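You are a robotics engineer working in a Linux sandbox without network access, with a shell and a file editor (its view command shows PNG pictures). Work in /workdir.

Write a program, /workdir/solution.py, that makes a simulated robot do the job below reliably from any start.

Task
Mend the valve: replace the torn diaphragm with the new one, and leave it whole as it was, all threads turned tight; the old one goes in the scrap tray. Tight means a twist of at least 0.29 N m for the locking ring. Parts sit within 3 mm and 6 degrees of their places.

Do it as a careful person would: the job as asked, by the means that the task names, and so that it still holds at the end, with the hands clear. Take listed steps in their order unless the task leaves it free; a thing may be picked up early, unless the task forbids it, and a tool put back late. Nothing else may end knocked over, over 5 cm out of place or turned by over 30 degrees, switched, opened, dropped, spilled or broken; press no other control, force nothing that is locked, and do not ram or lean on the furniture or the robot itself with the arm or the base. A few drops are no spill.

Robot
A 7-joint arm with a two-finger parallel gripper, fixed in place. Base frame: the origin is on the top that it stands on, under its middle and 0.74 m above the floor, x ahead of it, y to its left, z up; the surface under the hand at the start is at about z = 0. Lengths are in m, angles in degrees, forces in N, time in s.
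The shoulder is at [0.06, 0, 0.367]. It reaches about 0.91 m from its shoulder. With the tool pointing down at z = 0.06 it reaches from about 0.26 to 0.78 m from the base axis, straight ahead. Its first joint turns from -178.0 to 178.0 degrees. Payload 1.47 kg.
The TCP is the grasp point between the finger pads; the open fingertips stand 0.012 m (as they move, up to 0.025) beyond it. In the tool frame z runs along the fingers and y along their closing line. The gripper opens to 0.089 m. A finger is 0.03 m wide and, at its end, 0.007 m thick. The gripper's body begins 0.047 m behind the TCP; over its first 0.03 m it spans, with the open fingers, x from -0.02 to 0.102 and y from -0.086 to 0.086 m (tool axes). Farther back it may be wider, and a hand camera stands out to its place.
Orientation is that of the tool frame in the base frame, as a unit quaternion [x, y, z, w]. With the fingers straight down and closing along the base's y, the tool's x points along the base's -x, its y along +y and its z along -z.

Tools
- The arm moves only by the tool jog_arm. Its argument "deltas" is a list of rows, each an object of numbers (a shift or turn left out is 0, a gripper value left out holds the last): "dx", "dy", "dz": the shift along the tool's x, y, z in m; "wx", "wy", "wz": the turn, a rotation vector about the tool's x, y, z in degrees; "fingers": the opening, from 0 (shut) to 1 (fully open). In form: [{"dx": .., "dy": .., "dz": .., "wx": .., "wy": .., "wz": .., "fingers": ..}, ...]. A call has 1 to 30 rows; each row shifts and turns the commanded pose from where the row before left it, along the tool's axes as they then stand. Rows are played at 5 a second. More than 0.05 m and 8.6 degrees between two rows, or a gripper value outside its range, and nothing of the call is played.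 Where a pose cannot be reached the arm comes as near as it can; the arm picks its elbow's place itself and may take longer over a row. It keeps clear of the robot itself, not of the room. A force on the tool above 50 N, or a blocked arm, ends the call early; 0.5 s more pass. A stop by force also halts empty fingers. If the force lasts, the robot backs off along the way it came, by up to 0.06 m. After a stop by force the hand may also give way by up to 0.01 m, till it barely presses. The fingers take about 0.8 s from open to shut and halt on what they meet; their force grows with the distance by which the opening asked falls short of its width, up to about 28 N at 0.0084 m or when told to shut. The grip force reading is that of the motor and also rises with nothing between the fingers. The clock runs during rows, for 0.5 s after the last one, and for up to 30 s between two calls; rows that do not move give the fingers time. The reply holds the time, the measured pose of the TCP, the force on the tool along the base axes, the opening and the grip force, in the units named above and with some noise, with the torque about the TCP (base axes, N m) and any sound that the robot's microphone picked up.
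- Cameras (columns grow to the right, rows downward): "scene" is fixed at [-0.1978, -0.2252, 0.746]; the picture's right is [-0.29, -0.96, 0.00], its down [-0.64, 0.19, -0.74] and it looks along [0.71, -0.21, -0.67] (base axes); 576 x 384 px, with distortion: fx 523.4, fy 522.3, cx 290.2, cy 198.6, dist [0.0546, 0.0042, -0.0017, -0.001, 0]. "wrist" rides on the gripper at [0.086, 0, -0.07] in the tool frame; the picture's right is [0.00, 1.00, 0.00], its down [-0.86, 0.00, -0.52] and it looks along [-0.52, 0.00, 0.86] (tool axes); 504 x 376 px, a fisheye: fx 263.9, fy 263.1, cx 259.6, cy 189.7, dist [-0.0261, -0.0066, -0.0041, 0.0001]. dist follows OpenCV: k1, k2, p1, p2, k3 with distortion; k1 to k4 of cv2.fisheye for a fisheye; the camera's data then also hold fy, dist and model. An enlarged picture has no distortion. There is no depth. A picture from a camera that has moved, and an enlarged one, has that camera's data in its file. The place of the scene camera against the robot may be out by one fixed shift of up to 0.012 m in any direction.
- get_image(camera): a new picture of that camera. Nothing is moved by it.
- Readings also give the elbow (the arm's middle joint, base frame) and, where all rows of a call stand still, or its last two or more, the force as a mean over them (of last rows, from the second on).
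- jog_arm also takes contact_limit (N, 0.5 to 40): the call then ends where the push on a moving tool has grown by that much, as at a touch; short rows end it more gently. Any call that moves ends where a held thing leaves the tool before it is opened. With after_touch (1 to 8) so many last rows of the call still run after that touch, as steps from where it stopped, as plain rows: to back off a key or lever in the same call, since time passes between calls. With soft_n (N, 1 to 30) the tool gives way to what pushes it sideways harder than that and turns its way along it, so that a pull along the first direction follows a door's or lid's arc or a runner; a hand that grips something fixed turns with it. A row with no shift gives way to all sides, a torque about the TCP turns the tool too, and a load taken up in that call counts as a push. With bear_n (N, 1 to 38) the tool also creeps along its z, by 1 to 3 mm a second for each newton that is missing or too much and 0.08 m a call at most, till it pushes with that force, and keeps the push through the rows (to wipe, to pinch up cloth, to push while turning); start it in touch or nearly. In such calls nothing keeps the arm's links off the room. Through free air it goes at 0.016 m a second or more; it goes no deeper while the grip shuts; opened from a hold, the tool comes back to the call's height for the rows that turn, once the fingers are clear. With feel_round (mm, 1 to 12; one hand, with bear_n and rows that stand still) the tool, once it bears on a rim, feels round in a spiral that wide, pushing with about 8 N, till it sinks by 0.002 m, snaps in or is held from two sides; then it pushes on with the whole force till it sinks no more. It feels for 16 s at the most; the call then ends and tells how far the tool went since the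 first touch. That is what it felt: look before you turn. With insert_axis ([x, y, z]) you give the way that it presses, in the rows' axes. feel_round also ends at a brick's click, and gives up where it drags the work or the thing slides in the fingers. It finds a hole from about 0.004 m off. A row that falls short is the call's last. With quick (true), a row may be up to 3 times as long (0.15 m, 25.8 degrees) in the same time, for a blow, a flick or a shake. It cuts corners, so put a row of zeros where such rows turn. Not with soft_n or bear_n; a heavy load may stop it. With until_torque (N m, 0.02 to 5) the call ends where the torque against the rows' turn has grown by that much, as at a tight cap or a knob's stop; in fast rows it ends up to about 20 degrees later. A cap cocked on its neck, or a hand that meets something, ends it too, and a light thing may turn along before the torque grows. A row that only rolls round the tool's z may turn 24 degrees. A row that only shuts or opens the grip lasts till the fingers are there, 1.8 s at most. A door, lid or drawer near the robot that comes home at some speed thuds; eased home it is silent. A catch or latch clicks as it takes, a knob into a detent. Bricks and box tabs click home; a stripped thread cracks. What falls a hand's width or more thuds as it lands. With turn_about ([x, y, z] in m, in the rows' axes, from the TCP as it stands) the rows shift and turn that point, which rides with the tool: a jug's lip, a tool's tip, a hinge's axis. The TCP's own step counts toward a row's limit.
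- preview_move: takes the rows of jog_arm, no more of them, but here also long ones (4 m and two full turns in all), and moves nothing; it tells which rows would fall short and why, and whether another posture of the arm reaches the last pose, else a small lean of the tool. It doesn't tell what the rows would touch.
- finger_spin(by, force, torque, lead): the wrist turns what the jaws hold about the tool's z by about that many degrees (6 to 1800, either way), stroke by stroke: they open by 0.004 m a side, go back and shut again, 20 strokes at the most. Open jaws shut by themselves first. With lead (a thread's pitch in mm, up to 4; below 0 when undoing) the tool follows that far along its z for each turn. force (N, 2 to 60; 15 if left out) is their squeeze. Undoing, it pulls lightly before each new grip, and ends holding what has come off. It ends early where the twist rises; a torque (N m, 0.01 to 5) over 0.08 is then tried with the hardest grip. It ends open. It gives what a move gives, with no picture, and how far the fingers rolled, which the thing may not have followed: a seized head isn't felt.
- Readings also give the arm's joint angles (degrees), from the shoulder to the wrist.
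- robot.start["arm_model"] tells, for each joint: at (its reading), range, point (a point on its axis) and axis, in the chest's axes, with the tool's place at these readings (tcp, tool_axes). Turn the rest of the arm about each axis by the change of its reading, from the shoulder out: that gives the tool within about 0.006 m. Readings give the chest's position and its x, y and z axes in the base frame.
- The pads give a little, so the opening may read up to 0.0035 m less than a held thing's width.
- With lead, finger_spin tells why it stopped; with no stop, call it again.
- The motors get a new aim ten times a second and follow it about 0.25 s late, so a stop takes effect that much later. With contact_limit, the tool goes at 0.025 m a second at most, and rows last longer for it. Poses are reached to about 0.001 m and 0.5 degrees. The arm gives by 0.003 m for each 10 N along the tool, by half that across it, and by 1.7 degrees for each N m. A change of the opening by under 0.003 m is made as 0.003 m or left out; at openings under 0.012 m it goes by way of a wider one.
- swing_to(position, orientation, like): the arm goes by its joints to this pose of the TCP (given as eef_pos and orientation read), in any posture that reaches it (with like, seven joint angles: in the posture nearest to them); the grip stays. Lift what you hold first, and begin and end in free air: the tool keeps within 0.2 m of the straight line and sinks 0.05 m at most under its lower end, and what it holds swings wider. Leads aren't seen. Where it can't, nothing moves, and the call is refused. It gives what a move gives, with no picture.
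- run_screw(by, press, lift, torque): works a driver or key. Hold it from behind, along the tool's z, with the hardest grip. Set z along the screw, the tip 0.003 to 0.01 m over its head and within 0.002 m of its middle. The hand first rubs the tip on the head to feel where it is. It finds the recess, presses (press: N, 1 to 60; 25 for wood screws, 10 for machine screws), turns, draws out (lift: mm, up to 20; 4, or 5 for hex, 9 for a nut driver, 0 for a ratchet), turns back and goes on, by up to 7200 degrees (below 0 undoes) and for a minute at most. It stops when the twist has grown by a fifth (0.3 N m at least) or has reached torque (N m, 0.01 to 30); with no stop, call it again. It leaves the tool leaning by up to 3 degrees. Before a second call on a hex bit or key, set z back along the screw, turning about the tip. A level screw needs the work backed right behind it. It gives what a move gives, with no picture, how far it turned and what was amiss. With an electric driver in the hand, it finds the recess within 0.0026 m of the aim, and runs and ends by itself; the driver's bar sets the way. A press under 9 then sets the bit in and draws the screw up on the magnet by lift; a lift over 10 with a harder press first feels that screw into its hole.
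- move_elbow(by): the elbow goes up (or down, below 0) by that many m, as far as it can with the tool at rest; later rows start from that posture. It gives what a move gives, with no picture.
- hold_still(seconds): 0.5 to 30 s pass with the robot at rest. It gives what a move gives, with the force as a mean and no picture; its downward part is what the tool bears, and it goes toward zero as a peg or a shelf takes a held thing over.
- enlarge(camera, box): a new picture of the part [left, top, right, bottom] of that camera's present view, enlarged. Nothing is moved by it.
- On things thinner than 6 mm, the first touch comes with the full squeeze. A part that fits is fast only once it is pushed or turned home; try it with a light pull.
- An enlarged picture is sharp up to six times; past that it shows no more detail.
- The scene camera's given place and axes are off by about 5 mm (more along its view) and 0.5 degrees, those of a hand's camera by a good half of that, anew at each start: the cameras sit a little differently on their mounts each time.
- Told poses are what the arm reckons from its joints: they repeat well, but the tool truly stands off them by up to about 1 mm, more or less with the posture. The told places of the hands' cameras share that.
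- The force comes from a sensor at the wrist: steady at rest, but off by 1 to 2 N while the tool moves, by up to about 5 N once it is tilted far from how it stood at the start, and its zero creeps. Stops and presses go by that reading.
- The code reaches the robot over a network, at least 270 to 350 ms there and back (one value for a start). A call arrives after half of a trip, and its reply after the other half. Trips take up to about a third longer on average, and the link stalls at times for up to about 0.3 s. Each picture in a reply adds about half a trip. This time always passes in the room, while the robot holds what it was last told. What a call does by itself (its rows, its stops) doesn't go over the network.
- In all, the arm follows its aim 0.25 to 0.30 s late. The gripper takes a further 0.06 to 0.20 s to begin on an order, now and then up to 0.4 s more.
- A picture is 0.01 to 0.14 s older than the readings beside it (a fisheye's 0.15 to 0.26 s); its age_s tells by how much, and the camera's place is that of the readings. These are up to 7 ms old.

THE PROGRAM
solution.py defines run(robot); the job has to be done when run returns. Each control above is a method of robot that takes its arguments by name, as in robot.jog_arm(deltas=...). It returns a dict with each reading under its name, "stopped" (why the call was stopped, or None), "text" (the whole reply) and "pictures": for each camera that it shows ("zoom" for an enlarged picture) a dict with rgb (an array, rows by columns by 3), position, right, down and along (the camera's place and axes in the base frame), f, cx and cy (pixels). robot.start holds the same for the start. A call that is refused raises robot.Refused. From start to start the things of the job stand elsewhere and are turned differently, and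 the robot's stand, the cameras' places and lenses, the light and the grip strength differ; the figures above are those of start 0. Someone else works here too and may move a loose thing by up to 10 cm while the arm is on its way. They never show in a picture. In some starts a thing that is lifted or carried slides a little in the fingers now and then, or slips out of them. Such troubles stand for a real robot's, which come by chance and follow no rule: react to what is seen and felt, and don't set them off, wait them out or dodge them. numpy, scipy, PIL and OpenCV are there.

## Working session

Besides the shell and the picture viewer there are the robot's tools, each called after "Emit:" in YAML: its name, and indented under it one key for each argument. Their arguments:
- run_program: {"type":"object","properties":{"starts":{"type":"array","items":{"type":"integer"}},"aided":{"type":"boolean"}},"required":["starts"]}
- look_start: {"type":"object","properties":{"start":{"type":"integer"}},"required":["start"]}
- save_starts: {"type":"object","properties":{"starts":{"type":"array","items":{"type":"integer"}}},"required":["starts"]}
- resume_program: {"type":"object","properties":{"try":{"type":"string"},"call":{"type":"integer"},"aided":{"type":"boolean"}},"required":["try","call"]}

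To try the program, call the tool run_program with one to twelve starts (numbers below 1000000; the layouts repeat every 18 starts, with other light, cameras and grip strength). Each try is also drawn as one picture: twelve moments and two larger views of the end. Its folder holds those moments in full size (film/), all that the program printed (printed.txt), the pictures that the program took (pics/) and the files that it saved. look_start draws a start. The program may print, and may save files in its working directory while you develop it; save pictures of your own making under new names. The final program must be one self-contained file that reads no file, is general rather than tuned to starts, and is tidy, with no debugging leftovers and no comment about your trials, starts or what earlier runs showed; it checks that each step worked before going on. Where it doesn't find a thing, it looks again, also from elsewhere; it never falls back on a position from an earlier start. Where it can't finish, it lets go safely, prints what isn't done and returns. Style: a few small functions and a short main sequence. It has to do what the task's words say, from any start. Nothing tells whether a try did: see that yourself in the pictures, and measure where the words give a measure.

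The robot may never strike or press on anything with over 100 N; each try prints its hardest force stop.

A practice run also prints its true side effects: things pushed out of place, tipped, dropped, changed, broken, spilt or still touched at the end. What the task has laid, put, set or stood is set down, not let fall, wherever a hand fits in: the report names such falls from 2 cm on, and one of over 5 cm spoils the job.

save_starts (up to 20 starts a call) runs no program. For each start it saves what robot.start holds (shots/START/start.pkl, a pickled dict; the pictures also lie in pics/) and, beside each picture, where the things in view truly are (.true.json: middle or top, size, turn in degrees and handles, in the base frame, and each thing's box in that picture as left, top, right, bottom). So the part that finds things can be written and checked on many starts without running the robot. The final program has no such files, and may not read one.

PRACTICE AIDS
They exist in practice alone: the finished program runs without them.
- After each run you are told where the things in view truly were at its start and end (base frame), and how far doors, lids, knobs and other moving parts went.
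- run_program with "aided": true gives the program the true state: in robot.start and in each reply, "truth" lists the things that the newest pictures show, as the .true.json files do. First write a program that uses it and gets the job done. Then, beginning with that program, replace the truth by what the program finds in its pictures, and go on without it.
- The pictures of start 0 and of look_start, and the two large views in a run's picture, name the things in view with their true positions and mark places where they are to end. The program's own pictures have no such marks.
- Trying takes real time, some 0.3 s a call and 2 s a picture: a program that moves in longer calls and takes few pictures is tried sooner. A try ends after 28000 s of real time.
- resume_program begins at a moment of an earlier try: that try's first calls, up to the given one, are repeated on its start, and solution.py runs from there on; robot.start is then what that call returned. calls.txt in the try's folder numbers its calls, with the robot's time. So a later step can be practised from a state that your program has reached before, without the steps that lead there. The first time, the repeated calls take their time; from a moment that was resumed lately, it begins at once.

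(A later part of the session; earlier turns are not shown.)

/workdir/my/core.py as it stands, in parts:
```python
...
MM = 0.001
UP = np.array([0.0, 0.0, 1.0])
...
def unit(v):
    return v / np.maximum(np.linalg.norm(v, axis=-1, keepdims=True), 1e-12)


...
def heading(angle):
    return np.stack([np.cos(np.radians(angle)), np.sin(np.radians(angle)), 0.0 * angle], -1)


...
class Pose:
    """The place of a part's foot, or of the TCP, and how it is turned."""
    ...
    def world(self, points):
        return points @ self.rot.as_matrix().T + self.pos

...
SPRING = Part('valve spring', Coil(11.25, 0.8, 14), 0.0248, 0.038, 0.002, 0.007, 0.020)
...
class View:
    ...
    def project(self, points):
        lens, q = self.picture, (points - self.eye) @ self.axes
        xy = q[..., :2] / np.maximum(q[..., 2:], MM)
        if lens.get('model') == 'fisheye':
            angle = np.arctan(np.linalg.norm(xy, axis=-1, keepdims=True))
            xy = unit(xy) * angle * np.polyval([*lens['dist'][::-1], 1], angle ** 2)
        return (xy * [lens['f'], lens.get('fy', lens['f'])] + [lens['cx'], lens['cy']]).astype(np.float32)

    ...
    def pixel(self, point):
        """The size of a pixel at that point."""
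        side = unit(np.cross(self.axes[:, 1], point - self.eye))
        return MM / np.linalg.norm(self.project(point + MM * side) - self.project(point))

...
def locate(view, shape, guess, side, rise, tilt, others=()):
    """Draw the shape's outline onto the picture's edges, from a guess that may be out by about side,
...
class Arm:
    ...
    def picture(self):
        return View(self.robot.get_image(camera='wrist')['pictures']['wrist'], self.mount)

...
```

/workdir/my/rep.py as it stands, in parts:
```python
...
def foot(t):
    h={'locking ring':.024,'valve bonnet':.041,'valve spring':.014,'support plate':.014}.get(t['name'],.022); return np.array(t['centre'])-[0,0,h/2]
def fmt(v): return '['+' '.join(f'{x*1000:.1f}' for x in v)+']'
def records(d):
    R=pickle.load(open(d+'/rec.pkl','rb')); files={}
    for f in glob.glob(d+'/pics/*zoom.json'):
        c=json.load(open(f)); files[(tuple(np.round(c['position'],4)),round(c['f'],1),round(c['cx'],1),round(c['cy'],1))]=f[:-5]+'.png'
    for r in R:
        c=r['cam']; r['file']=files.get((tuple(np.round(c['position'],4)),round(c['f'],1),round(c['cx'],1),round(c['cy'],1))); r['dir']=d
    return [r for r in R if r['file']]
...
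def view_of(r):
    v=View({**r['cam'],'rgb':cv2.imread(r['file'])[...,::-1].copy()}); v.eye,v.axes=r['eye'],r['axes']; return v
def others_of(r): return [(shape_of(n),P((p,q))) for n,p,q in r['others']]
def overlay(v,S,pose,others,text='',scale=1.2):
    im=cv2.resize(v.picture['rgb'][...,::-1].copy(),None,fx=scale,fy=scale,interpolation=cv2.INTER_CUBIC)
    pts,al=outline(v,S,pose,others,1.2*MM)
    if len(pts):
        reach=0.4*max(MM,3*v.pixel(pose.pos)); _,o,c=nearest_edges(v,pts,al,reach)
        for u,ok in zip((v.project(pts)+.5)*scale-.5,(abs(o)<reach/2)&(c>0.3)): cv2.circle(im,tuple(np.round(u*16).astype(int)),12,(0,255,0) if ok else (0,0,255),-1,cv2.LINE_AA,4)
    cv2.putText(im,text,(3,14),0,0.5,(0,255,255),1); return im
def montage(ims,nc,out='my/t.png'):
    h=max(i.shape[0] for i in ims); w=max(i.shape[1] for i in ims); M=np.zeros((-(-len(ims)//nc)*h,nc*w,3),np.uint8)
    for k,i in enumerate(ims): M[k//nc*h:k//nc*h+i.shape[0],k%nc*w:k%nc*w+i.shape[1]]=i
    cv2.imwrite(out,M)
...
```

```bash
cd /workdir && cat my/dev.py my/ed.py my/rep.py; ls runs | tail -30
```

```text
# ======== development wrapper (not part of the final program)
import pickle, traceback, sys
_T={}; _N=[0]; _LOG=open('log.txt','w'); _REC=[]; _B=[None]
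def _log(*a): print(*a,file=_LOG,flush=True)
def _f(v): return '['+' '.join(f'{x*1000:.1f}' for x in v)+']'
def _foot(t):
    c=np.array(t['centre']); h={'locking ring':.024,'valve bonnet':.041,'valve spring':.014,'support plate':.014}.get(t['name'],.022); return c-[0,0,h/2]
class _Proxy:
    def __init__(s,r): s.r=r; s.start=r.start; s.Refused=r.Refused; s.note(r.start); s.t=0
    def note(s,r):
        for t in r.get('truth') or []:
            if 'centre' not in t: continue
            o=_T.get(t['name']); _T[t['name']]=t
            b=_B[0]; held=b.arm.held if b else None
            if o and not (held and held.name==t['name']) and t['name']!='locking ring' and (np.abs(np.array(o['centre'])-t['centre']).max()>0.0025 or abs(o['tilt']-t['tilt'])>2):
                _log(f"      MOVED {t['name']} {_f(_foot(o))}->{_f(_foot(t))} tilt {t['tilt']}")
    def __getattr__(s,n):
        def f(**k):
            r=getattr(s.r,n)(**k); _N[0]+=1
            if 'eef_pos' in r:
                s.t=r['time']
                ex=[l for l in r['text'].split('\n') if l.split(':')[0] not in ('taken','time','eef_pos','orientation','force','mean force','torque','gripper_width','grip_force','joint angles','elbow','chest position','chest axes',"joints allow a turn about the tool's z of") and 'changed by as much' not in l and 'torque grew' not in l and 'of its own' not in l]
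                o=' '.join(f'{a}={b}' for a,b in k.items() if a not in('deltas','position','orientation','like'))
                _log(f"   #{_N[0]} t{s.t} {sys._getframe(1).f_code.co_name if n!='jog_arm' else len(k['deltas'])} {o} p{_f(r['eef_pos'])} w{r['gripper_width']*1000:.1f} F{r['force']} M{r['torque'][2]} {'STOP' if r['stopped'] else ''}",('NOTE '+' | '.join(ex)[:200]) if ex else '')
            s.note(r); return r
        return f
_locate=locate
def locate(view,shape,guess,side,rise,tilt,others=()):
    pose,share=_locate(view,shape,guess,side,rise,tilt,others); k=dict(side=side,rise=rise,tilt=tilt,others=others)
    name=next((p.name for p in (TORN,NEW,PLATE,SPRING,BONNET,RING) if p.shape is getattr(shape,'shape',shape)),'body' if shape is BODY else 'whole')
    t=_T.get(name); fr=sys._getframe(1); who=[]
    while fr and len(who)<2:
        if fr.f_code.co_name not in('spot','inspect','<genexpr>'): who.append(fr.f_code.co_name)
        fr=fr.f_back
    _log(f"  SEE #{_N[0]} {name} {'<'.join(who)} share {share:.2f} at {_f(pose.pos)} tilt {pose.tilt:.1f} dguess {_f(pose.pos-guess.pos)}",f"err {_f(pose.pos-_foot(t))} ttilt {t['tilt']}" if t else '')
    _REC.append(dict(n=_N[0],name=name,who=who,cam={a:b for a,b in view.picture.items() if a!='rgb'},eye=view.eye,axes=view.axes,guess=(guess.pos,guess.rot.as_quat()),pose=(pose.pos,pose.rot.as_quat()),share=share,truth=t,squeeze=getattr(shape,'scale',[1,1])[1],
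        k={a:b for a,b in k.items() if a!='others'},others=[(s.opening if isinstance(s,Jaws) else next((p.name for p in (TORN,NEW,PLATE,SPRING,BONNET,RING) if p.shape is s),'body'),q.pos,q.rot.as_quat()) for s,q in k.get('others',())]))
    return pose,share
_persist=persist
def persist(bench,step,part,**k):
    _log('STEP',step.__name__,part.name,'call',_N[0]); return _persist(bench,step,part,**k)
_init=Bench.__init__
def _binit(s,r): _init(s,r); _B[0]=s
Bench.__init__=_binit
_cal=calibrate
def calibrate(b): _cal(b); _log('MOUNT',_f(b.arm.mount[:3]),np.degrees(b.arm.mount[3:]).round(2),'valve',_f(b.valve),'yaw',b.yaw)
_tinit=Trouble.__init__
def _ti(s,m): _tinit(s,m); _log('TROUBLE',_N[0],m)
Trouble.__init__=_ti
_run=run
def run(robot):
    try: _run(_Proxy(robot))
    finally: pickle.dump(_REC,open('rec.pkl','wb')); _log('END',_N[0])
s=open('my/core.py').read()
def rep(a,b):
    global s
    assert s.count(a)==1,(s.count(a),a)
    s=s.replace(a,b)
def between(a,b,new):
    global s
    assert s.count(a)==1,(s.count(a),a)
    i=s.index(a); j=s.index(b,i); s=s[:i]+new+s[j:]
def save(): open('my/core.py','w').write(s)
import sys; sys.path.insert(0,'my')
from core import *
import pickle,glob,json,os
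PARTS={p.name:p for p in (TORN,NEW,PLATE,SPRING,BONNET,RING)}
def shape_of(n): return Jaws(n) if isinstance(n,float) else BODY if n=='body' else WHOLE_VALVE if n=='whole' else PARTS[n].shape
def P(t): return Pose(t[0],Rot.from_quat(t[1]))
def foot(t):
    h={'locking ring':.024,'valve bonnet':.041,'valve spring':.014,'support plate':.014}.get(t['name'],.022); return np.array(t['centre'])-[0,0,h/2]
def fmt(v): return '['+' '.join(f'{x*1000:.1f}' for x in v)+']'
def records(d):
    R=pickle.load(open(d+'/rec.pkl','rb')); files={}
    for f in glob.glob(d+'/pics/*zoom.json'):
        c=json.load(open(f)); files[(tuple(np.round(c['position'],4)),round(c['f'],1),round(c['cx'],1),round(c['cy'],1))]=f[:-5]+'.png'
    for r in R:
        c=r['cam']; r['file']=files.get((tuple(np.round(c['position'],4)),round(c['f'],1),round(c['cx'],1),round(c['cy'],1))); r['dir']=d
    return [r for r in R if r['file']]
def rshape(r): return Squeezed(shape_of(r['name']),r['squeeze']) if r.get('squeeze',1)!=1 else shape_of(r['name'])
def view_of(r):
    v=View({**r['cam'],'rgb':cv2.imread(r['file'])[...,::-1].copy()}); v.eye,v.axes=r['eye'],r['axes']; return v
def others_of(r): return [(shape_of(n),P((p,q))) for n,p,q in r['others']]
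def overlay(v,S,pose,others,text='',scale=1.2):
    im=cv2.resize(v.picture['rgb'][...,::-1].copy(),None,fx=scale,fy=scale,interpolation=cv2.INTER_CUBIC)
    pts,al=outline(v,S,pose,others,1.2*MM)
    if len(pts):
        reach=0.4*max(MM,3*v.pixel(pose.pos)); _,o,c=nearest_edges(v,pts,al,reach)
        for u,ok in zip((v.project(pts)+.5)*scale-.5,(abs(o)<reach/2)&(c>0.3)): cv2.circle(im,tuple(np.round(u*16).astype(int)),12,(0,255,0) if ok else (0,0,255),-1,cv2.LINE_AA,4)
    cv2.putText(im,text,(3,14),0,0.5,(0,255,255),1); return im
def montage(ims,nc,out='my/t.png'):
    h=max(i.shape[0] for i in ims); w=max(i.shape[1] for i in ims); M=np.zeros((-(-len(ims)//nc)*h,nc*w,3),np.uint8)
    for k,i in enumerate(ims): M[k//nc*h:k//nc*h+i.shape[0],k%nc*w:k%nc*w+i.shape[1]]=i
    cv2.imwrite(out,M)
if __name__=='__main__':
    ims=[]; sc=float(os.environ.get('S',1.1))
    for a in sys.argv[2:]:
        if a.startswith('runs/'): R=records(a); continue
        n,_,key=a.partition(':')
        for r in R:
            if r['n']==int(n) and key in r['name']:
                ims.append(overlay(view_of(r),rshape(r),P(r['pose']),others_of(r),f"{r['dir'][5:]} {r['n']} {r['name']} {r['share']:.2f}",sc)); break
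    montage(ims,int(sys.argv[1]))
012_start1
012_start2
012_start3
012_start4
012_start5
013_start10
013_start11
013_start12
013_start14
013_start15
013_start16
013_start17
013_start18
013_start6
013_start7
013_start8
013_start9
014_start13
015_start13
016_start13
017_start1
017_start100
017_start101
017_start102
017_start103
017_start104
017_start105
017_start16
017_start2
017_start9
```

```bash
cd /workdir && for d in runs/017_*; do echo "== $d"; grep -E "TROUBLE|MOVED|END" $d/log.txt | cut -c1-170 | head -30; done
```

```text
== runs/017_start1
      MOVED valve spring [481.0 -198.0 73.0]->[481.0 -198.0 73.0] tilt 0
TROUBLE 287 the valve spring does not sit right
      MOVED valve spring [482.0 -198.0 74.0]->[482.0 -198.0 73.0] tilt 0
END 424
== runs/017_start100
END 394
== runs/017_start101
      MOVED torn diaphragm [670.0 -400.0 6.0]->[670.0 -400.0 4.0] tilt 0
END 395
== runs/017_start102
      MOVED valve spring [375.0 -163.0 73.0]->[375.0 -163.0 73.0] tilt 0
TROUBLE 290 the valve spring does not sit right
      MOVED support plate [375.0 -163.0 70.0]->[374.0 -162.0 95.0] tilt 0
      MOVED support plate [374.0 -162.0 95.0]->[373.0 -163.0 94.0] tilt 10
      MOVED support plate [373.0 -163.0 94.0]->[374.0 -162.0 85.0] tilt 9
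      MOVED support plate [374.0 -163.0 84.0]->[375.0 -163.0 78.0] tilt 7
      MOVED support plate [375.0 -163.0 78.0]->[374.0 -164.0 71.0] tilt 4
TROUBLE 318 the valve spring does not go home
      MOVED support plate [374.0 -164.0 71.0]->[373.0 -163.0 118.0] tilt 4
      MOVED support plate [374.0 -163.0 118.0]->[375.0 -162.0 93.0] tilt 6
      MOVED support plate [375.0 -162.0 93.0]->[374.0 -163.0 95.0] tilt 3
      MOVED support plate [374.0 -163.0 95.0]->[374.0 -163.0 85.0] tilt 2
      MOVED support plate [375.0 -162.0 84.0]->[375.0 -163.0 70.0] tilt 1
TROUBLE 335 the valve spring does not sit right
      MOVED support plate [375.0 -163.0 70.0]->[374.0 -162.0 95.0] tilt 0
      MOVED support plate [374.0 -162.0 95.0]->[373.0 -162.0 83.0] tilt 20
      MOVED support plate [373.0 -162.0 83.0]->[374.0 -162.0 82.0] tilt 15
      MOVED support plate [374.0 -162.0 82.0]->[374.0 -163.0 70.0] tilt 0
TROUBLE 361 the valve spring does not go home
END 370
== runs/017_start103
END 405
== runs/017_start104
END 401
== runs/017_start105
      MOVED torn diaphragm [635.0 -435.0 5.0]->[634.0 -435.0 4.0] tilt 0
TROUBLE 271 the valve spring does not sit right
      MOVED valve spring [446.0 -305.0 73.0]->[446.0 -305.0 73.0] tilt 0
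TROUBLE 299 the valve spring does not sit right
      MOVED support plate [445.0 -304.0 70.0]->[444.0 -304.0 92.0] tilt 1
      MOVED support plate [444.0 -304.0 93.0]->[445.0 -305.0 93.0] tilt 7
      MOVED support plate [445.0 -305.0 93.0]->[445.0 -305.0 87.0] tilt 7
      MOVED support plate [445.0 -305.0 87.0]->[444.0 -305.0 73.0] tilt 5
TROUBLE 320 the valve spring does not go home
      MOVED support plate [444.0 -305.0 73.0]->[444.0 -305.0 70.0] tilt 0
TROUBLE 334 the valve spring does not go home
END 343
== runs/017_start16
      MOVED torn diaphragm [566.0 -504.0 5.0]->[565.0 -503.0 4.0] tilt 0
END 385
== runs/017_start2
TROUBLE 148 the support plate slipped out of the fingers
END 401
== runs/017_start9
TROUBLE 140 the valve spring slipped out of the fingers
      MOVED valve spring [480.0 -416.0 1.0]->[480.0 -417.0 0.0] tilt 0
      MOVED valve spring [411.0 -197.0 73.0]->[411.0 -197.0 73.0] tilt 0
TROUBLE 312 the valve spring does not sit right
TROUBLE 339 the valve spring does not go home
      MOVED valve spring [411.0 -197.0 73.0]->[411.0 -197.0 73.0] tilt 0
END 476
```

```bash
cd /workdir && grep -h "SEE.*valve spring" runs/017_*/log.txt | awk '{print $5, $7, "tilt",$13, $(NF-5),$(NF-4),$(NF-3),$(NF-2),$(NF-1),$NF}' | sort | head -150 | cut -c1-110
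```

```text
is_seated<fit 0.66 tilt 4.3 err [-0.8 -1.7 2.3] ttilt 0
is_seated<fit 0.71 tilt 2.4 err [0.1 0.2 0.7] ttilt 0
is_seated<fit 0.72 tilt 4.8 err [0.1 0.5 0.2] ttilt 0
is_seated<fit 0.73 tilt 1.1 err [-0.7 0.0 -0.0] ttilt 0
is_seated<fit 0.73 tilt 3.3 err [-1.8 -0.6 2.2] ttilt 0
is_seated<fit 0.78 tilt 3.4 err [-0.7 0.1 0.6] ttilt 0
is_seated<fit 0.78 tilt 4.3 err [0.7 0.1 1.0] ttilt 0
is_seated<fit 0.79 tilt 0.8 err [-0.2 -0.6 -0.2] ttilt 0
is_seated<fit 0.79 tilt 3.4 err [0.5 -0.7 -0.4] ttilt 0
is_seated<fit 0.80 tilt 4.0 err [-0.8 0.0 0.0] ttilt 0
is_seated<fit 0.82 tilt 3.3 err [-0.6 -0.9 1.4] ttilt 0
is_seated<fit 0.82 tilt 4.8 err [0.2 -0.8 1.1] ttilt 0
is_seated<fit 0.85 tilt 2.3 err [-0.0 0.9 -0.3] ttilt 0
is_seated<fit 0.85 tilt 4.2 err [-0.5 -0.2 0.4] ttilt 0
look_at_load<insert 0.56 tilt 9.2 err [-1.0 -0.0 2.2] ttilt 0
look_at_load<insert 0.57 tilt 5.8 err [-1.7 -1.0 3.2] ttilt 0
look_at_load<insert 0.61 tilt 9.6 err [0.4 0.2 0.9] ttilt 1
look_at_load<insert 0.63 tilt 6.7 err [-1.6 -0.9 1.0] ttilt 0
look_at_load<insert 0.65 tilt 2.7 err [-1.0 -1.0 1.1] ttilt 0
look_at_load<insert 0.65 tilt 6.2 err [-0.7 -0.1 0.7] ttilt 0
look_at_load<insert 0.66 tilt 6.2 err [0.1 -1.1 -0.1] ttilt 0
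look_at_load<insert 0.67 tilt 3.2 err [0.0 0.7 0.8] ttilt 0
look_at_load<insert 0.67 tilt 8.3 err [-1.4 0.1 1.6] ttilt 2
look_at_load<insert 0.68 tilt 2.6 err [0.5 0.5 -0.1] ttilt 0
look_at_load<insert 0.68 tilt 8.7 err [0.8 0.3 1.5] ttilt 6
look_at_load<insert 0.70 tilt 3.2 err [-0.7 0.5 1.3] ttilt 0
look_at_load<insert 0.70 tilt 5.1 err [-1.7 -1.8 1.7] ttilt 1
look_at_load<insert 0.72 tilt 4.0 err [-1.2 -0.6 1.0] ttilt 0
look_at_load<insert 0.75 tilt 0.9 err [0.1 -1.2 -0.5] ttilt 0
look_at_load<insert 0.76 tilt 0.7 err [0.2 1.2 0.2] ttilt 0
look_at_load<insert 0.77 tilt 1.7 err [-0.6 -0.0 0.0] ttilt 0
look_at_load<insert 0.78 tilt 5.4 err [-0.4 -0.9 1.2] ttilt 0
look_at_load<insert 0.81 tilt 0.8 err [-0.3 -0.2 0.3] ttilt 0
reach_round<take 0.61 tilt 2.7 err [-2.1 -1.0 -0.0] ttilt 0
reach_round<take 0.61 tilt 5.3 err [-1.1 -0.1 -0.0] ttilt 0
reach_round<take 0.64 tilt 1.8 err [-1.4 -0.7 -0.1] ttilt 0
reach_round<take 0.64 tilt 4.9 err [-1.1 -1.7 2.2] ttilt 0
reach_round<take 0.65 tilt 1.7 err [0.6 0.1 -0.0] ttilt 0
reach_round<take 0.65 tilt 3.0 err [-1.9 -0.5 -0.0] ttilt 0
reach_round<take 0.65 tilt 8.0 err [0.3 -0.1 0.9] ttilt 0
reach_round<take 0.67 tilt 2.0 err [-0.8 0.2 -0.0] ttilt 0
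reach_round<take 0.67 tilt 6.2 err [-1.3 -1.9 2.2] ttilt 0
reach_round<take 0.68 tilt 0.5 err [-0.9 -1.6 -0.0] ttilt 0
reach_round<take 0.68 tilt 6.1 err [-1.0 -0.7 0.4] ttilt 0
reach_round<take 0.69 tilt 0.6 err [-2.2 -0.3 -0.1] ttilt 0
reach_round<take 0.70 tilt 1.4 err [0.8 0.4 -0.0] ttilt 0
reach_round<take 0.70 tilt 2.4 err [-0.2 -0.2 0.0] ttilt 0
reach_round<take 0.70 tilt 2.5 err [-0.1 0.1 0.0] ttilt 0
reach_round<take 0.70 tilt 3.3 err [0.9 1.1 0.0] ttilt 0
reach_round<take 0.71 tilt 2.6 err [-0.9 0.2 0.0] ttilt 0
reach_round<take 0.71 tilt 2.8 err [-0.5 -0.4 0.0] ttilt 0
reach_round<take 0.71 tilt 3.4 err [0.5 1.2 0.0] ttilt 0
reach_round<take 0.71 tilt 4.3 err [-0.7 -0.2 -0.0] ttilt 0
reach_round<take 0.71 tilt 4.6 err [0.1 1.1 -0.0] ttilt 0
reach_round<take 0.71 tilt 5.7 err [0.5 0.3 1.0] ttilt 0
reach_round<take 0.72 tilt 1.8 err [-0.4 0.4 -0.0] ttilt 0
reach_round<take 0.72 tilt 3.1 err [-1.2 -0.1 -0.0] ttilt 0
reach_round<take 0.73 tilt 5.8 err [0.1 -1.1 1.1] ttilt 0
reach_round<take 0.74 tilt 3.2 err [-0.3 0.2 -0.0] ttilt 0
reach_round<take 0.74 tilt 3.7 err [-0.0 -0.2 -0.0] ttilt 0
reach_round<take 0.74 tilt 5.8 err [0.3 0.8 0.2] ttilt 0
reach_round<take 0.75 tilt 0.5 err [1.9 1.5 -0.0] ttilt 0
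reach_round<take 0.75 tilt 1.6 err [0.4 -0.1 -0.0] ttilt 0
reach_round<take 0.75 tilt 1.8 err [-0.3 -0.2 0.0] ttilt 0
reach_round<take 0.75 tilt 1.8 err [-1.1 0.2 -0.0] ttilt 0
reach_round<take 0.75 tilt 2.0 err [-0.6 -0.5 -0.0] ttilt 0
reach_round<take 0.75 tilt 2.3 err [0.2 -0.8 -0.0] ttilt 0
reach_round<take 0.75 tilt 2.8 err [-0.4 -0.4 0.0] ttilt 0
reach_round<take 0.75 tilt 2.9 err [0.8 0.8 -0.0] ttilt 0
reach_round<take 0.76 tilt 1.8 err [0.2 0.6 -0.0] ttilt 0
reach_round<take 0.76 tilt 1.9 err [-1.2 -0.1 -0.0] ttilt 0
reach_round<take 0.76 tilt 2.1 err [-0.2 0.2 -0.0] ttilt 0
reach_round<take 0.77 tilt 2.1 err [-0.5 0.6 -0.0] ttilt 0
reach_round<take 0.77 tilt 5.0 err [-0.4 0.0 0.4] ttilt 0
reach_round<take 0.77 tilt 6.3 err [-0.3 -0.1 0.1] ttilt 0
reach_round<take 0.78 tilt 1.6 err [-0.4 0.5 -0.0] ttilt 0
reach_round<take 0.79 tilt 0.6 err [-1.1 -1.5 -0.0] ttilt 0
reach_round<take 0.79 tilt 1.4 err [0.3 -0.9 0.0] ttilt 0
reach_round<take 0.80 tilt 1.4 err [0.1 0.5 -0.0] ttilt 0
reach_round<take 0.80 tilt 4.3 err [-0.4 0.2 0.0] ttilt 0
reach_round<take 0.81 tilt 0.3 err [-0.8 -0.1 -0.0] ttilt 0
reach_round<take 0.81 tilt 2.1 err [-0.3 0.5 0.0] ttilt 0
reach_round<take 0.81 tilt 6.0 err [-0.1 -0.8 1.1] ttilt 0
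reach_round<take 0.82 tilt 0.3 err [-0.2 -0.7 -0.0] ttilt 0
reach_round<take 0.82 tilt 1.1 err [0.0 0.1 0.0] ttilt 0
reach_round<take 0.82 tilt 1.8 err [-0.3 -0.4 0.0] ttilt 0
reach_round<take 0.84 tilt 0.4 err [1.6 1.2 -0.0] ttilt 0
search<reach_round 0.18 tilt 0.6 err [-134.3 47.9 0.3] ttilt 0
search<reach_round 0.51 tilt 3.0 err [-1.5 -0.6 -0.1] ttilt 0
set_down<park 0.69 tilt 0.5 err [1.5 1.3 -0.0] ttilt 0
set_down<park 0.69 tilt 0.6 err [-0.8 -1.6 -0.0] ttilt 0
set_down<park 0.69 tilt 1.8 err [1.1 0.3 -0.0] ttilt 0
set_down<park 0.70 tilt 2.3 err [-1.8 -0.6 -0.0] ttilt 0
set_down<park 0.72 tilt 0.6 err [-0.9 0.2 0.0] ttilt 0
set_down<park 0.73 tilt 0.4 err [-0.7 -0.1 -0.0] ttilt 0
set_down<park 0.74 tilt 0.7 err [-0.2 0.8 -0.0] ttilt 0
set_down<park 0.74 tilt 1.6 err [0.2 0.6 -0.0] ttilt 0
set_down<park 0.77 tilt 0.5 err [-0.4 0.1 0.0] ttilt 0
set_down<park 0.80 tilt 0.4 err [0.0 -0.8 -0.0] ttilt 0
set_down<run 0.64 tilt 0.8 err [-0.0 -0.1 0.0] ttilt 0
set_down<run 0.72 tilt 1.7 err [-0.7 -0.9 -0.0] ttilt 0
```

```bash
cd /workdir && cat > my/t4.py <<'E'
from rep import *
import sys
ims=[]
for d in sys.argv[1:]:
    for r in records(d):
        if r['name']=='valve spring':
            v=view_of(r); t=r['truth']; c=v.project(np.array(t['centre'])); px=0.018/v.pixel(np.array(t['centre']))
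            M=np.array([[200/px/1,0,200-c[0]*200/px],[0,200/px,200-c[1]*200/px]],float)
            im=cv2.warpAffine(v.picture['rgb'][...,::-1].copy(),M,(400,400),flags=cv2.INTER_CUBIC)
            cv2.putText(im,f"{r['n']} {r['who'][0]}",(3,14),0,0.5,(0,255,255),1); ims.append(im)
montage(ims,4)
E
python3 my/t4.py runs/017_start100
```

```text
(no output)
```

View /workdir/my/t.png

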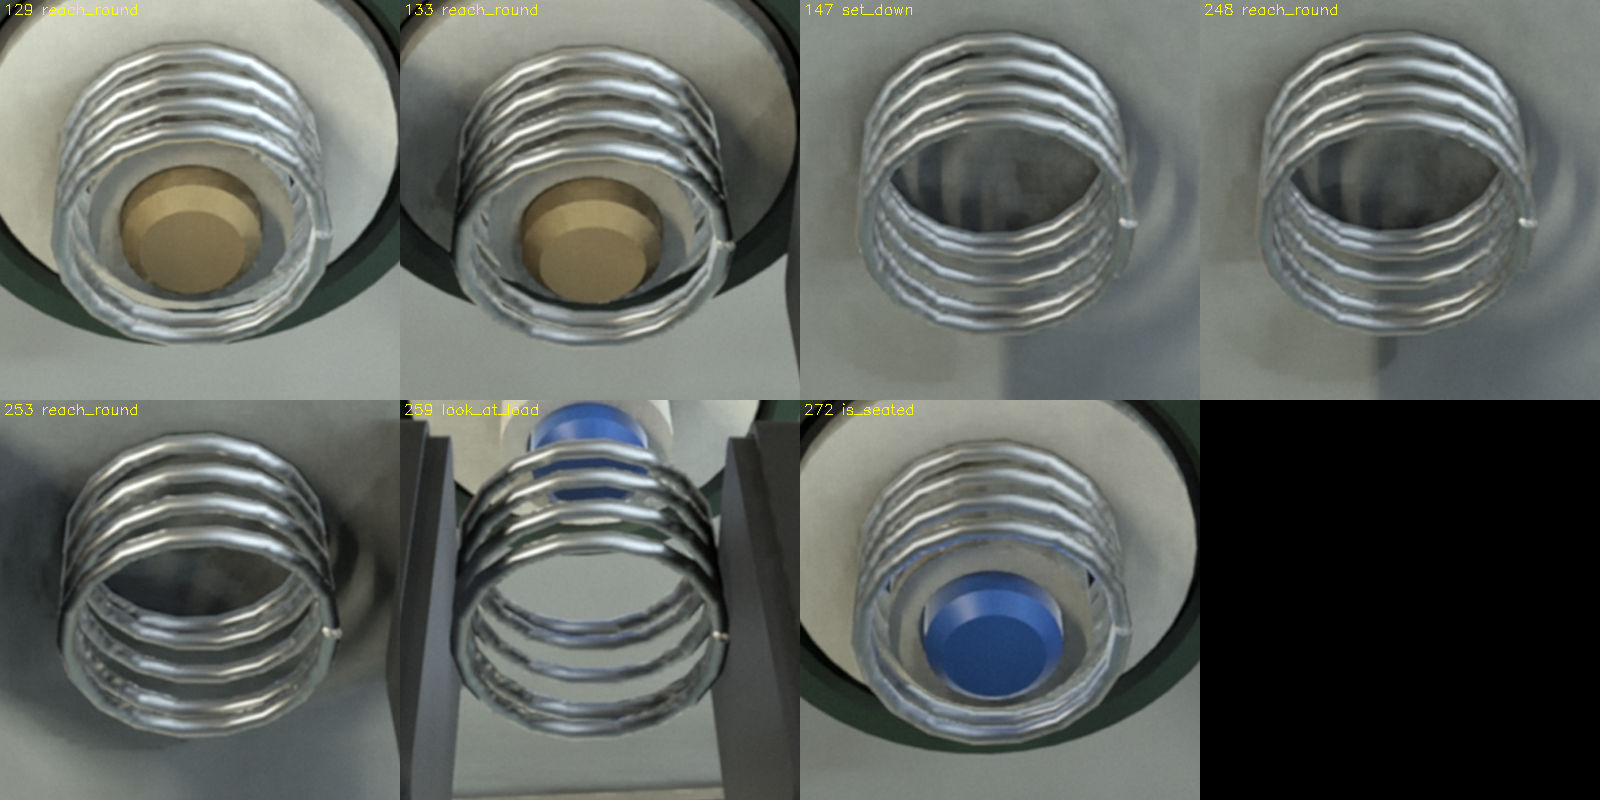

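```bash
cd /workdir && cat > my/t5.py <<'E'
from rep import *
R=[r for d in sorted(glob.glob('runs/017_*')) for r in records(d) if r['name']=='valve spring' and r['share']>0.4]
print(len(R)); print(R[0]['truth']); print([r['truth'].get('yaw',r['truth'].get('turn')) for r in R])
E
python3 my/t5.py; cat > my/t6.py <<'E'
from rep import *
R=[r for r in records('runs/017_start100') if r['name']=='valve spring']
r=R[5]; v=view_of(r); t=r['truth']; c=v.project(np.array(t['centre'])); px=0.016/v.pixel(np.array(t['centre'])); k=500/px
M=np.array([[k,0,500-c[0]*k],[0,k,500-c[1]*k]],float)
im=cv2.warpAffine(v.picture['rgb'][...,::-1].copy(),M,(1000,1000),flags=cv2.INTER_CUBIC); print(t)
cv2.imwrite('my/t.png',im)
E
python3 my/t6.py
```

```text
100
{'name': 'valve spring', 'centre': [0.481, -0.198, 0.08], 'size': [0.025, 0.024, 0.014], 'yaw': -45.0, 'tilt': 0, 'foot_top_z': [0.073, 0.087]}
[-45.0, -45.0, -45.0, -45.0, -45.0, -45.0, -44.0, -44.0, -44.0, -44.0, -45.0, -45.0, -45.0, -45.0, -45.0, -45.0, -45.0, -45.0, -45.0, -45.0, -45.0, -45.0, -45.0, -40.0, -39.0, -45.0, -45.0, -45.0, -45.0, -45.0, -35.0, -34.0, -34.0, -34.0, -35.0, -33.0, -31.0, -31.0, -31.0, -31.0, -29.0, -45.0, -45.0, -45.0, -45.0, -45.0, -45.0, -45.0, -45.0, -45.0, -45.0, -45.0, -45.0, -45.0, -45.0, -45.0, -45.0, -45.0, -45.0, -45.0, -45.0, -45.0, -45.0, -45.0, -45.0, -43.0, -43.0, -43.0, -42.0, -42.0, -40.0, -45.0, -45.0, -45.0, -45.0, -45.0, -45.0, -45.0, -45.0, -45.0, -45.0, -45.0, -45.0, -45.0, -45.0, -45.0, -45.0, -146.0, -146.0, -146.0, -101.0, -101.0, -101.0, -101.0, -101.0, -101.0, -101.0, -101.0, -101.0, -101.0]
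{'name': 'valve spring', 'centre': [0.339, -0.269, 0.105], 'size': [0.025, 0.024, 0.014], 'yaw': -45.0, 'tilt': 0, 'foot_top_z': [0.098, 0.112]}
```

View /workdir/my/t.png

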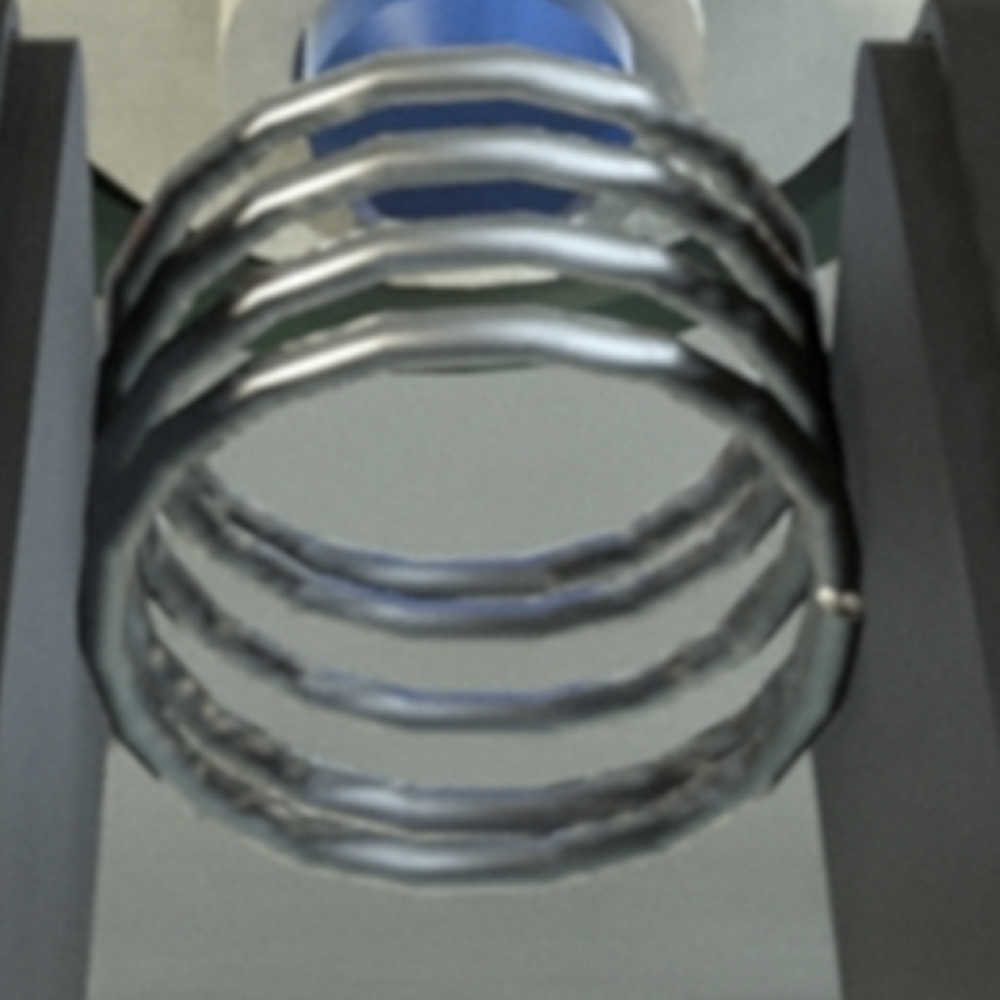

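```bash
cd /workdir && cat > my/t5.py <<'E'
from rep import *
import core,time
class Helix:
    vagueness=0.01
    def __init__(s,radius,wire,height,turns=4.5,flat=0.75):
        s.mid,s.wire,s.height=radius*MM,wire*MM,height*MM; s.radius=s.mid+s.wire; s.turns=turns
        s.knots=[flat,turns-flat],[s.wire,s.height-s.wire]
    def line(s,t): return s.mid*heading(360*t)+np.interp(t,*s.knots)[...,None]*UP
    def holds(s,p):
        t=np.arctan2(p[...,1],p[...,0])/(2*np.pi)%1+np.arange(np.ceil(s.turns)).reshape(-1,*[1]*(p.ndim-1))
        return ((np.hypot(np.hypot(p[...,0],p[...,1])-s.mid,p[...,2]-np.interp(t,*s.knots))<0.85*s.wire)&(t<s.turns)).any(0)
    def edges(s,eye,gap):
        t=np.arange(0,s.turns,gap/(2*np.pi*s.mid)); line=s.line(t); along=unit(s.line(t+.01)-line)
        side=s.wire*unit(np.cross(along,line-eye))
        return np.vstack([line+side,line-side]),np.vstack([along,along])
if __name__=='__main__':
  R=[r for d in sorted(glob.glob('runs/017_*')) for r in records(d) if r['name']=='valve spring' and r['share']>0.4 and r['truth']['tilt']<2]
  Vs=[view_of(r) for r in R]
  rng=np.random.default_rng(0)
  def test(S,label,tilt=None,yawerr=0,phases=None):
    E=[];rng=np.random.default_rng(0);t0=time.time()
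    for r,v in zip(R,Vs):
        k=dict(r['k']); 
        if tilt is not None: k['tilt']=tilt
        g=foot(r['truth'])+rng.normal(size=3)*np.array([k['side'],k['side'],k['rise']])*0.4
        res=[locate(v,S,Pose(g,Rot.from_euler('z',a,degrees=True)),others=others_of(r),**k) for a in (phases if phases is not None else [r['truth']['yaw']+yawerr])]
        p,sh=max(res,key=lambda x:x[1])
        e=p.world(.007*UP)-r['truth']['centre']
        E.append([e@heading(45.)*1e3,e@heading(135.)*1e3,e[2]*1e3,p.tilt,sh])
    E=np.array(E); print(label,'mean',E.mean(0).round(2),'sd',E.std(0).round(2),'max',abs(E).max(0).round(1)[:4],'minshare',E[:,4].min().round(2),f'{(time.time()-t0)/len(R):.2f}s')
  test(SPRING.shape,'rings'); test(SPRING.shape,'rings t0',0.1)
  for mid,w in ((11.25,.8),(11.25,.7),(11.25,.9),(11.5,.8)):
    test(Helix(mid,w,14),f'helix {mid} {w}')
  for ye in (-45,-22,22,45,180): test(Helix(11.25,.8,14),f'helix yawerr {ye}',yawerr=ye)
E
python3 my/t5.py
```

```text
rings mean [-0.33  0.12 -0.09  1.64  0.75] sd [0.83 0.49 0.61 1.11 0.07] max [2.3 1.4 2.7 6.1] minshare 0.45 0.04s
rings t0 mean [-0.26  0.1  -0.15  0.01  0.73] sd [0.8  0.51 0.57 0.01 0.08] max [2.3 1.3 2.6 0. ] minshare 0.45 0.05s
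helix 11.25 0.8 mean [-0.22  0.1   0.03  0.92  0.73] sd [0.8  0.5  0.58 0.86 0.09] max [2.7 1.2 2.6 3.7] minshare 0.41 0.08s
helix 11.25 0.7 mean [-0.21  0.09 -0.02  0.89  0.73] sd [0.92 0.51 0.51 0.56 0.07] max [3.1 1.6 1.8 2.7] minshare 0.42 0.08s
helix 11.25 0.9 mean [-0.28  0.08  0.14  1.14  0.69] sd [0.88 0.48 0.76 0.93 0.09] max [2.9 1.4 2.9 3.7] minshare 0.43 0.08s
helix 11.5 0.8 mean [-0.13  0.15 -0.02  0.9   0.7 ] sd [0.83 0.57 0.66 0.4  0.08] max [2.5 2.8 2.5 2. ] minshare 0.29 0.08s
helix yawerr -45 mean [-0.1   0.12  0.08  0.94  0.7 ] sd [0.84 0.47 0.66 0.75 0.07] max [3.  1.3 2.9 4. ] minshare 0.4 0.08s
helix yawerr -22 mean [-0.19  0.11 -0.04  0.77  0.74] sd [0.83 0.51 0.59 0.67 0.09] max [2.5 1.4 2.6 3.5] minshare 0.39 0.08s
helix yawerr 22 mean [-0.3   0.11  0.04  1.05  0.71] sd [0.98 0.5  0.62 0.81 0.08] max [2.9 1.3 3.1 3.2] minshare 0.4 0.08s
helix yawerr 45 mean [-0.43  0.1  -0.06  1.21  0.7 ] sd [0.91 0.51 0.56 0.68 0.06] max [2.7 1.4 2.  3.2] minshare 0.43 0.08s
helix yawerr 180 mean [-0.29  0.1  -0.01  1.05  0.69] sd [0.84 0.5  0.49 0.64 0.05] max [2.4 1.5 2.7 3.4] minshare 0.44 0.07s
```

```bash
cd /workdir && cat > my/t6.py <<'E'
from rep import *
from t5 import Helix
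R=[r for d in sorted(glob.glob('runs/017_*')) for r in records(d) if r['name']=='valve spring' and r['share']>0.4 and r['truth']['tilt']<2]
S=Helix(11.25,.8,14); rng=np.random.default_rng(0); out=[]
for r in R:
    v=view_of(r); k=dict(r['k']); g=foot(r['truth'])+rng.normal(size=3)*np.array([k['side'],k['side'],k['rise']])*0.4
    p,sh=locate(v,S,Pose(g,Rot.from_euler('z',r['truth']['yaw'],degrees=True)),others=others_of(r),**k)
    e=p.world(.007*UP)-r['truth']['centre']; out.append((abs(e@heading(45.)),r,v,p,sh,e))
out.sort(key=lambda x:-x[0]); ims=[]
for a,r,v,p,sh,e in out[:8]:
    ims.append(overlay(v,S,p,others_of(r),f"{r['dir'][9:]} {r['n']} {r['who'][0]} {sh:.2f} {fmt(e)}",1.1))
print([round(o[0]*1e3,1) for o in out[:25]])
montage(ims,4)
E
python3 my/t6.py
```

```text
[np.float64(2.7), np.float64(2.0), np.float64(2.0), np.float64(2.0), np.float64(1.8), np.float64(1.6), np.float64(1.6), np.float64(1.6), np.float64(1.5), np.float64(1.4), np.float64(1.4), np.float64(1.4), np.float64(1.4), np.float64(1.3), np.float64(1.2), np.float64(1.1), np.float64(1.1), np.float64(1.0), np.float64(1.0), np.float64(1.0), np.float64(0.9), np.float64(0.9), np.float64(0.9), np.float64(0.9), np.float64(0.9)]
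```

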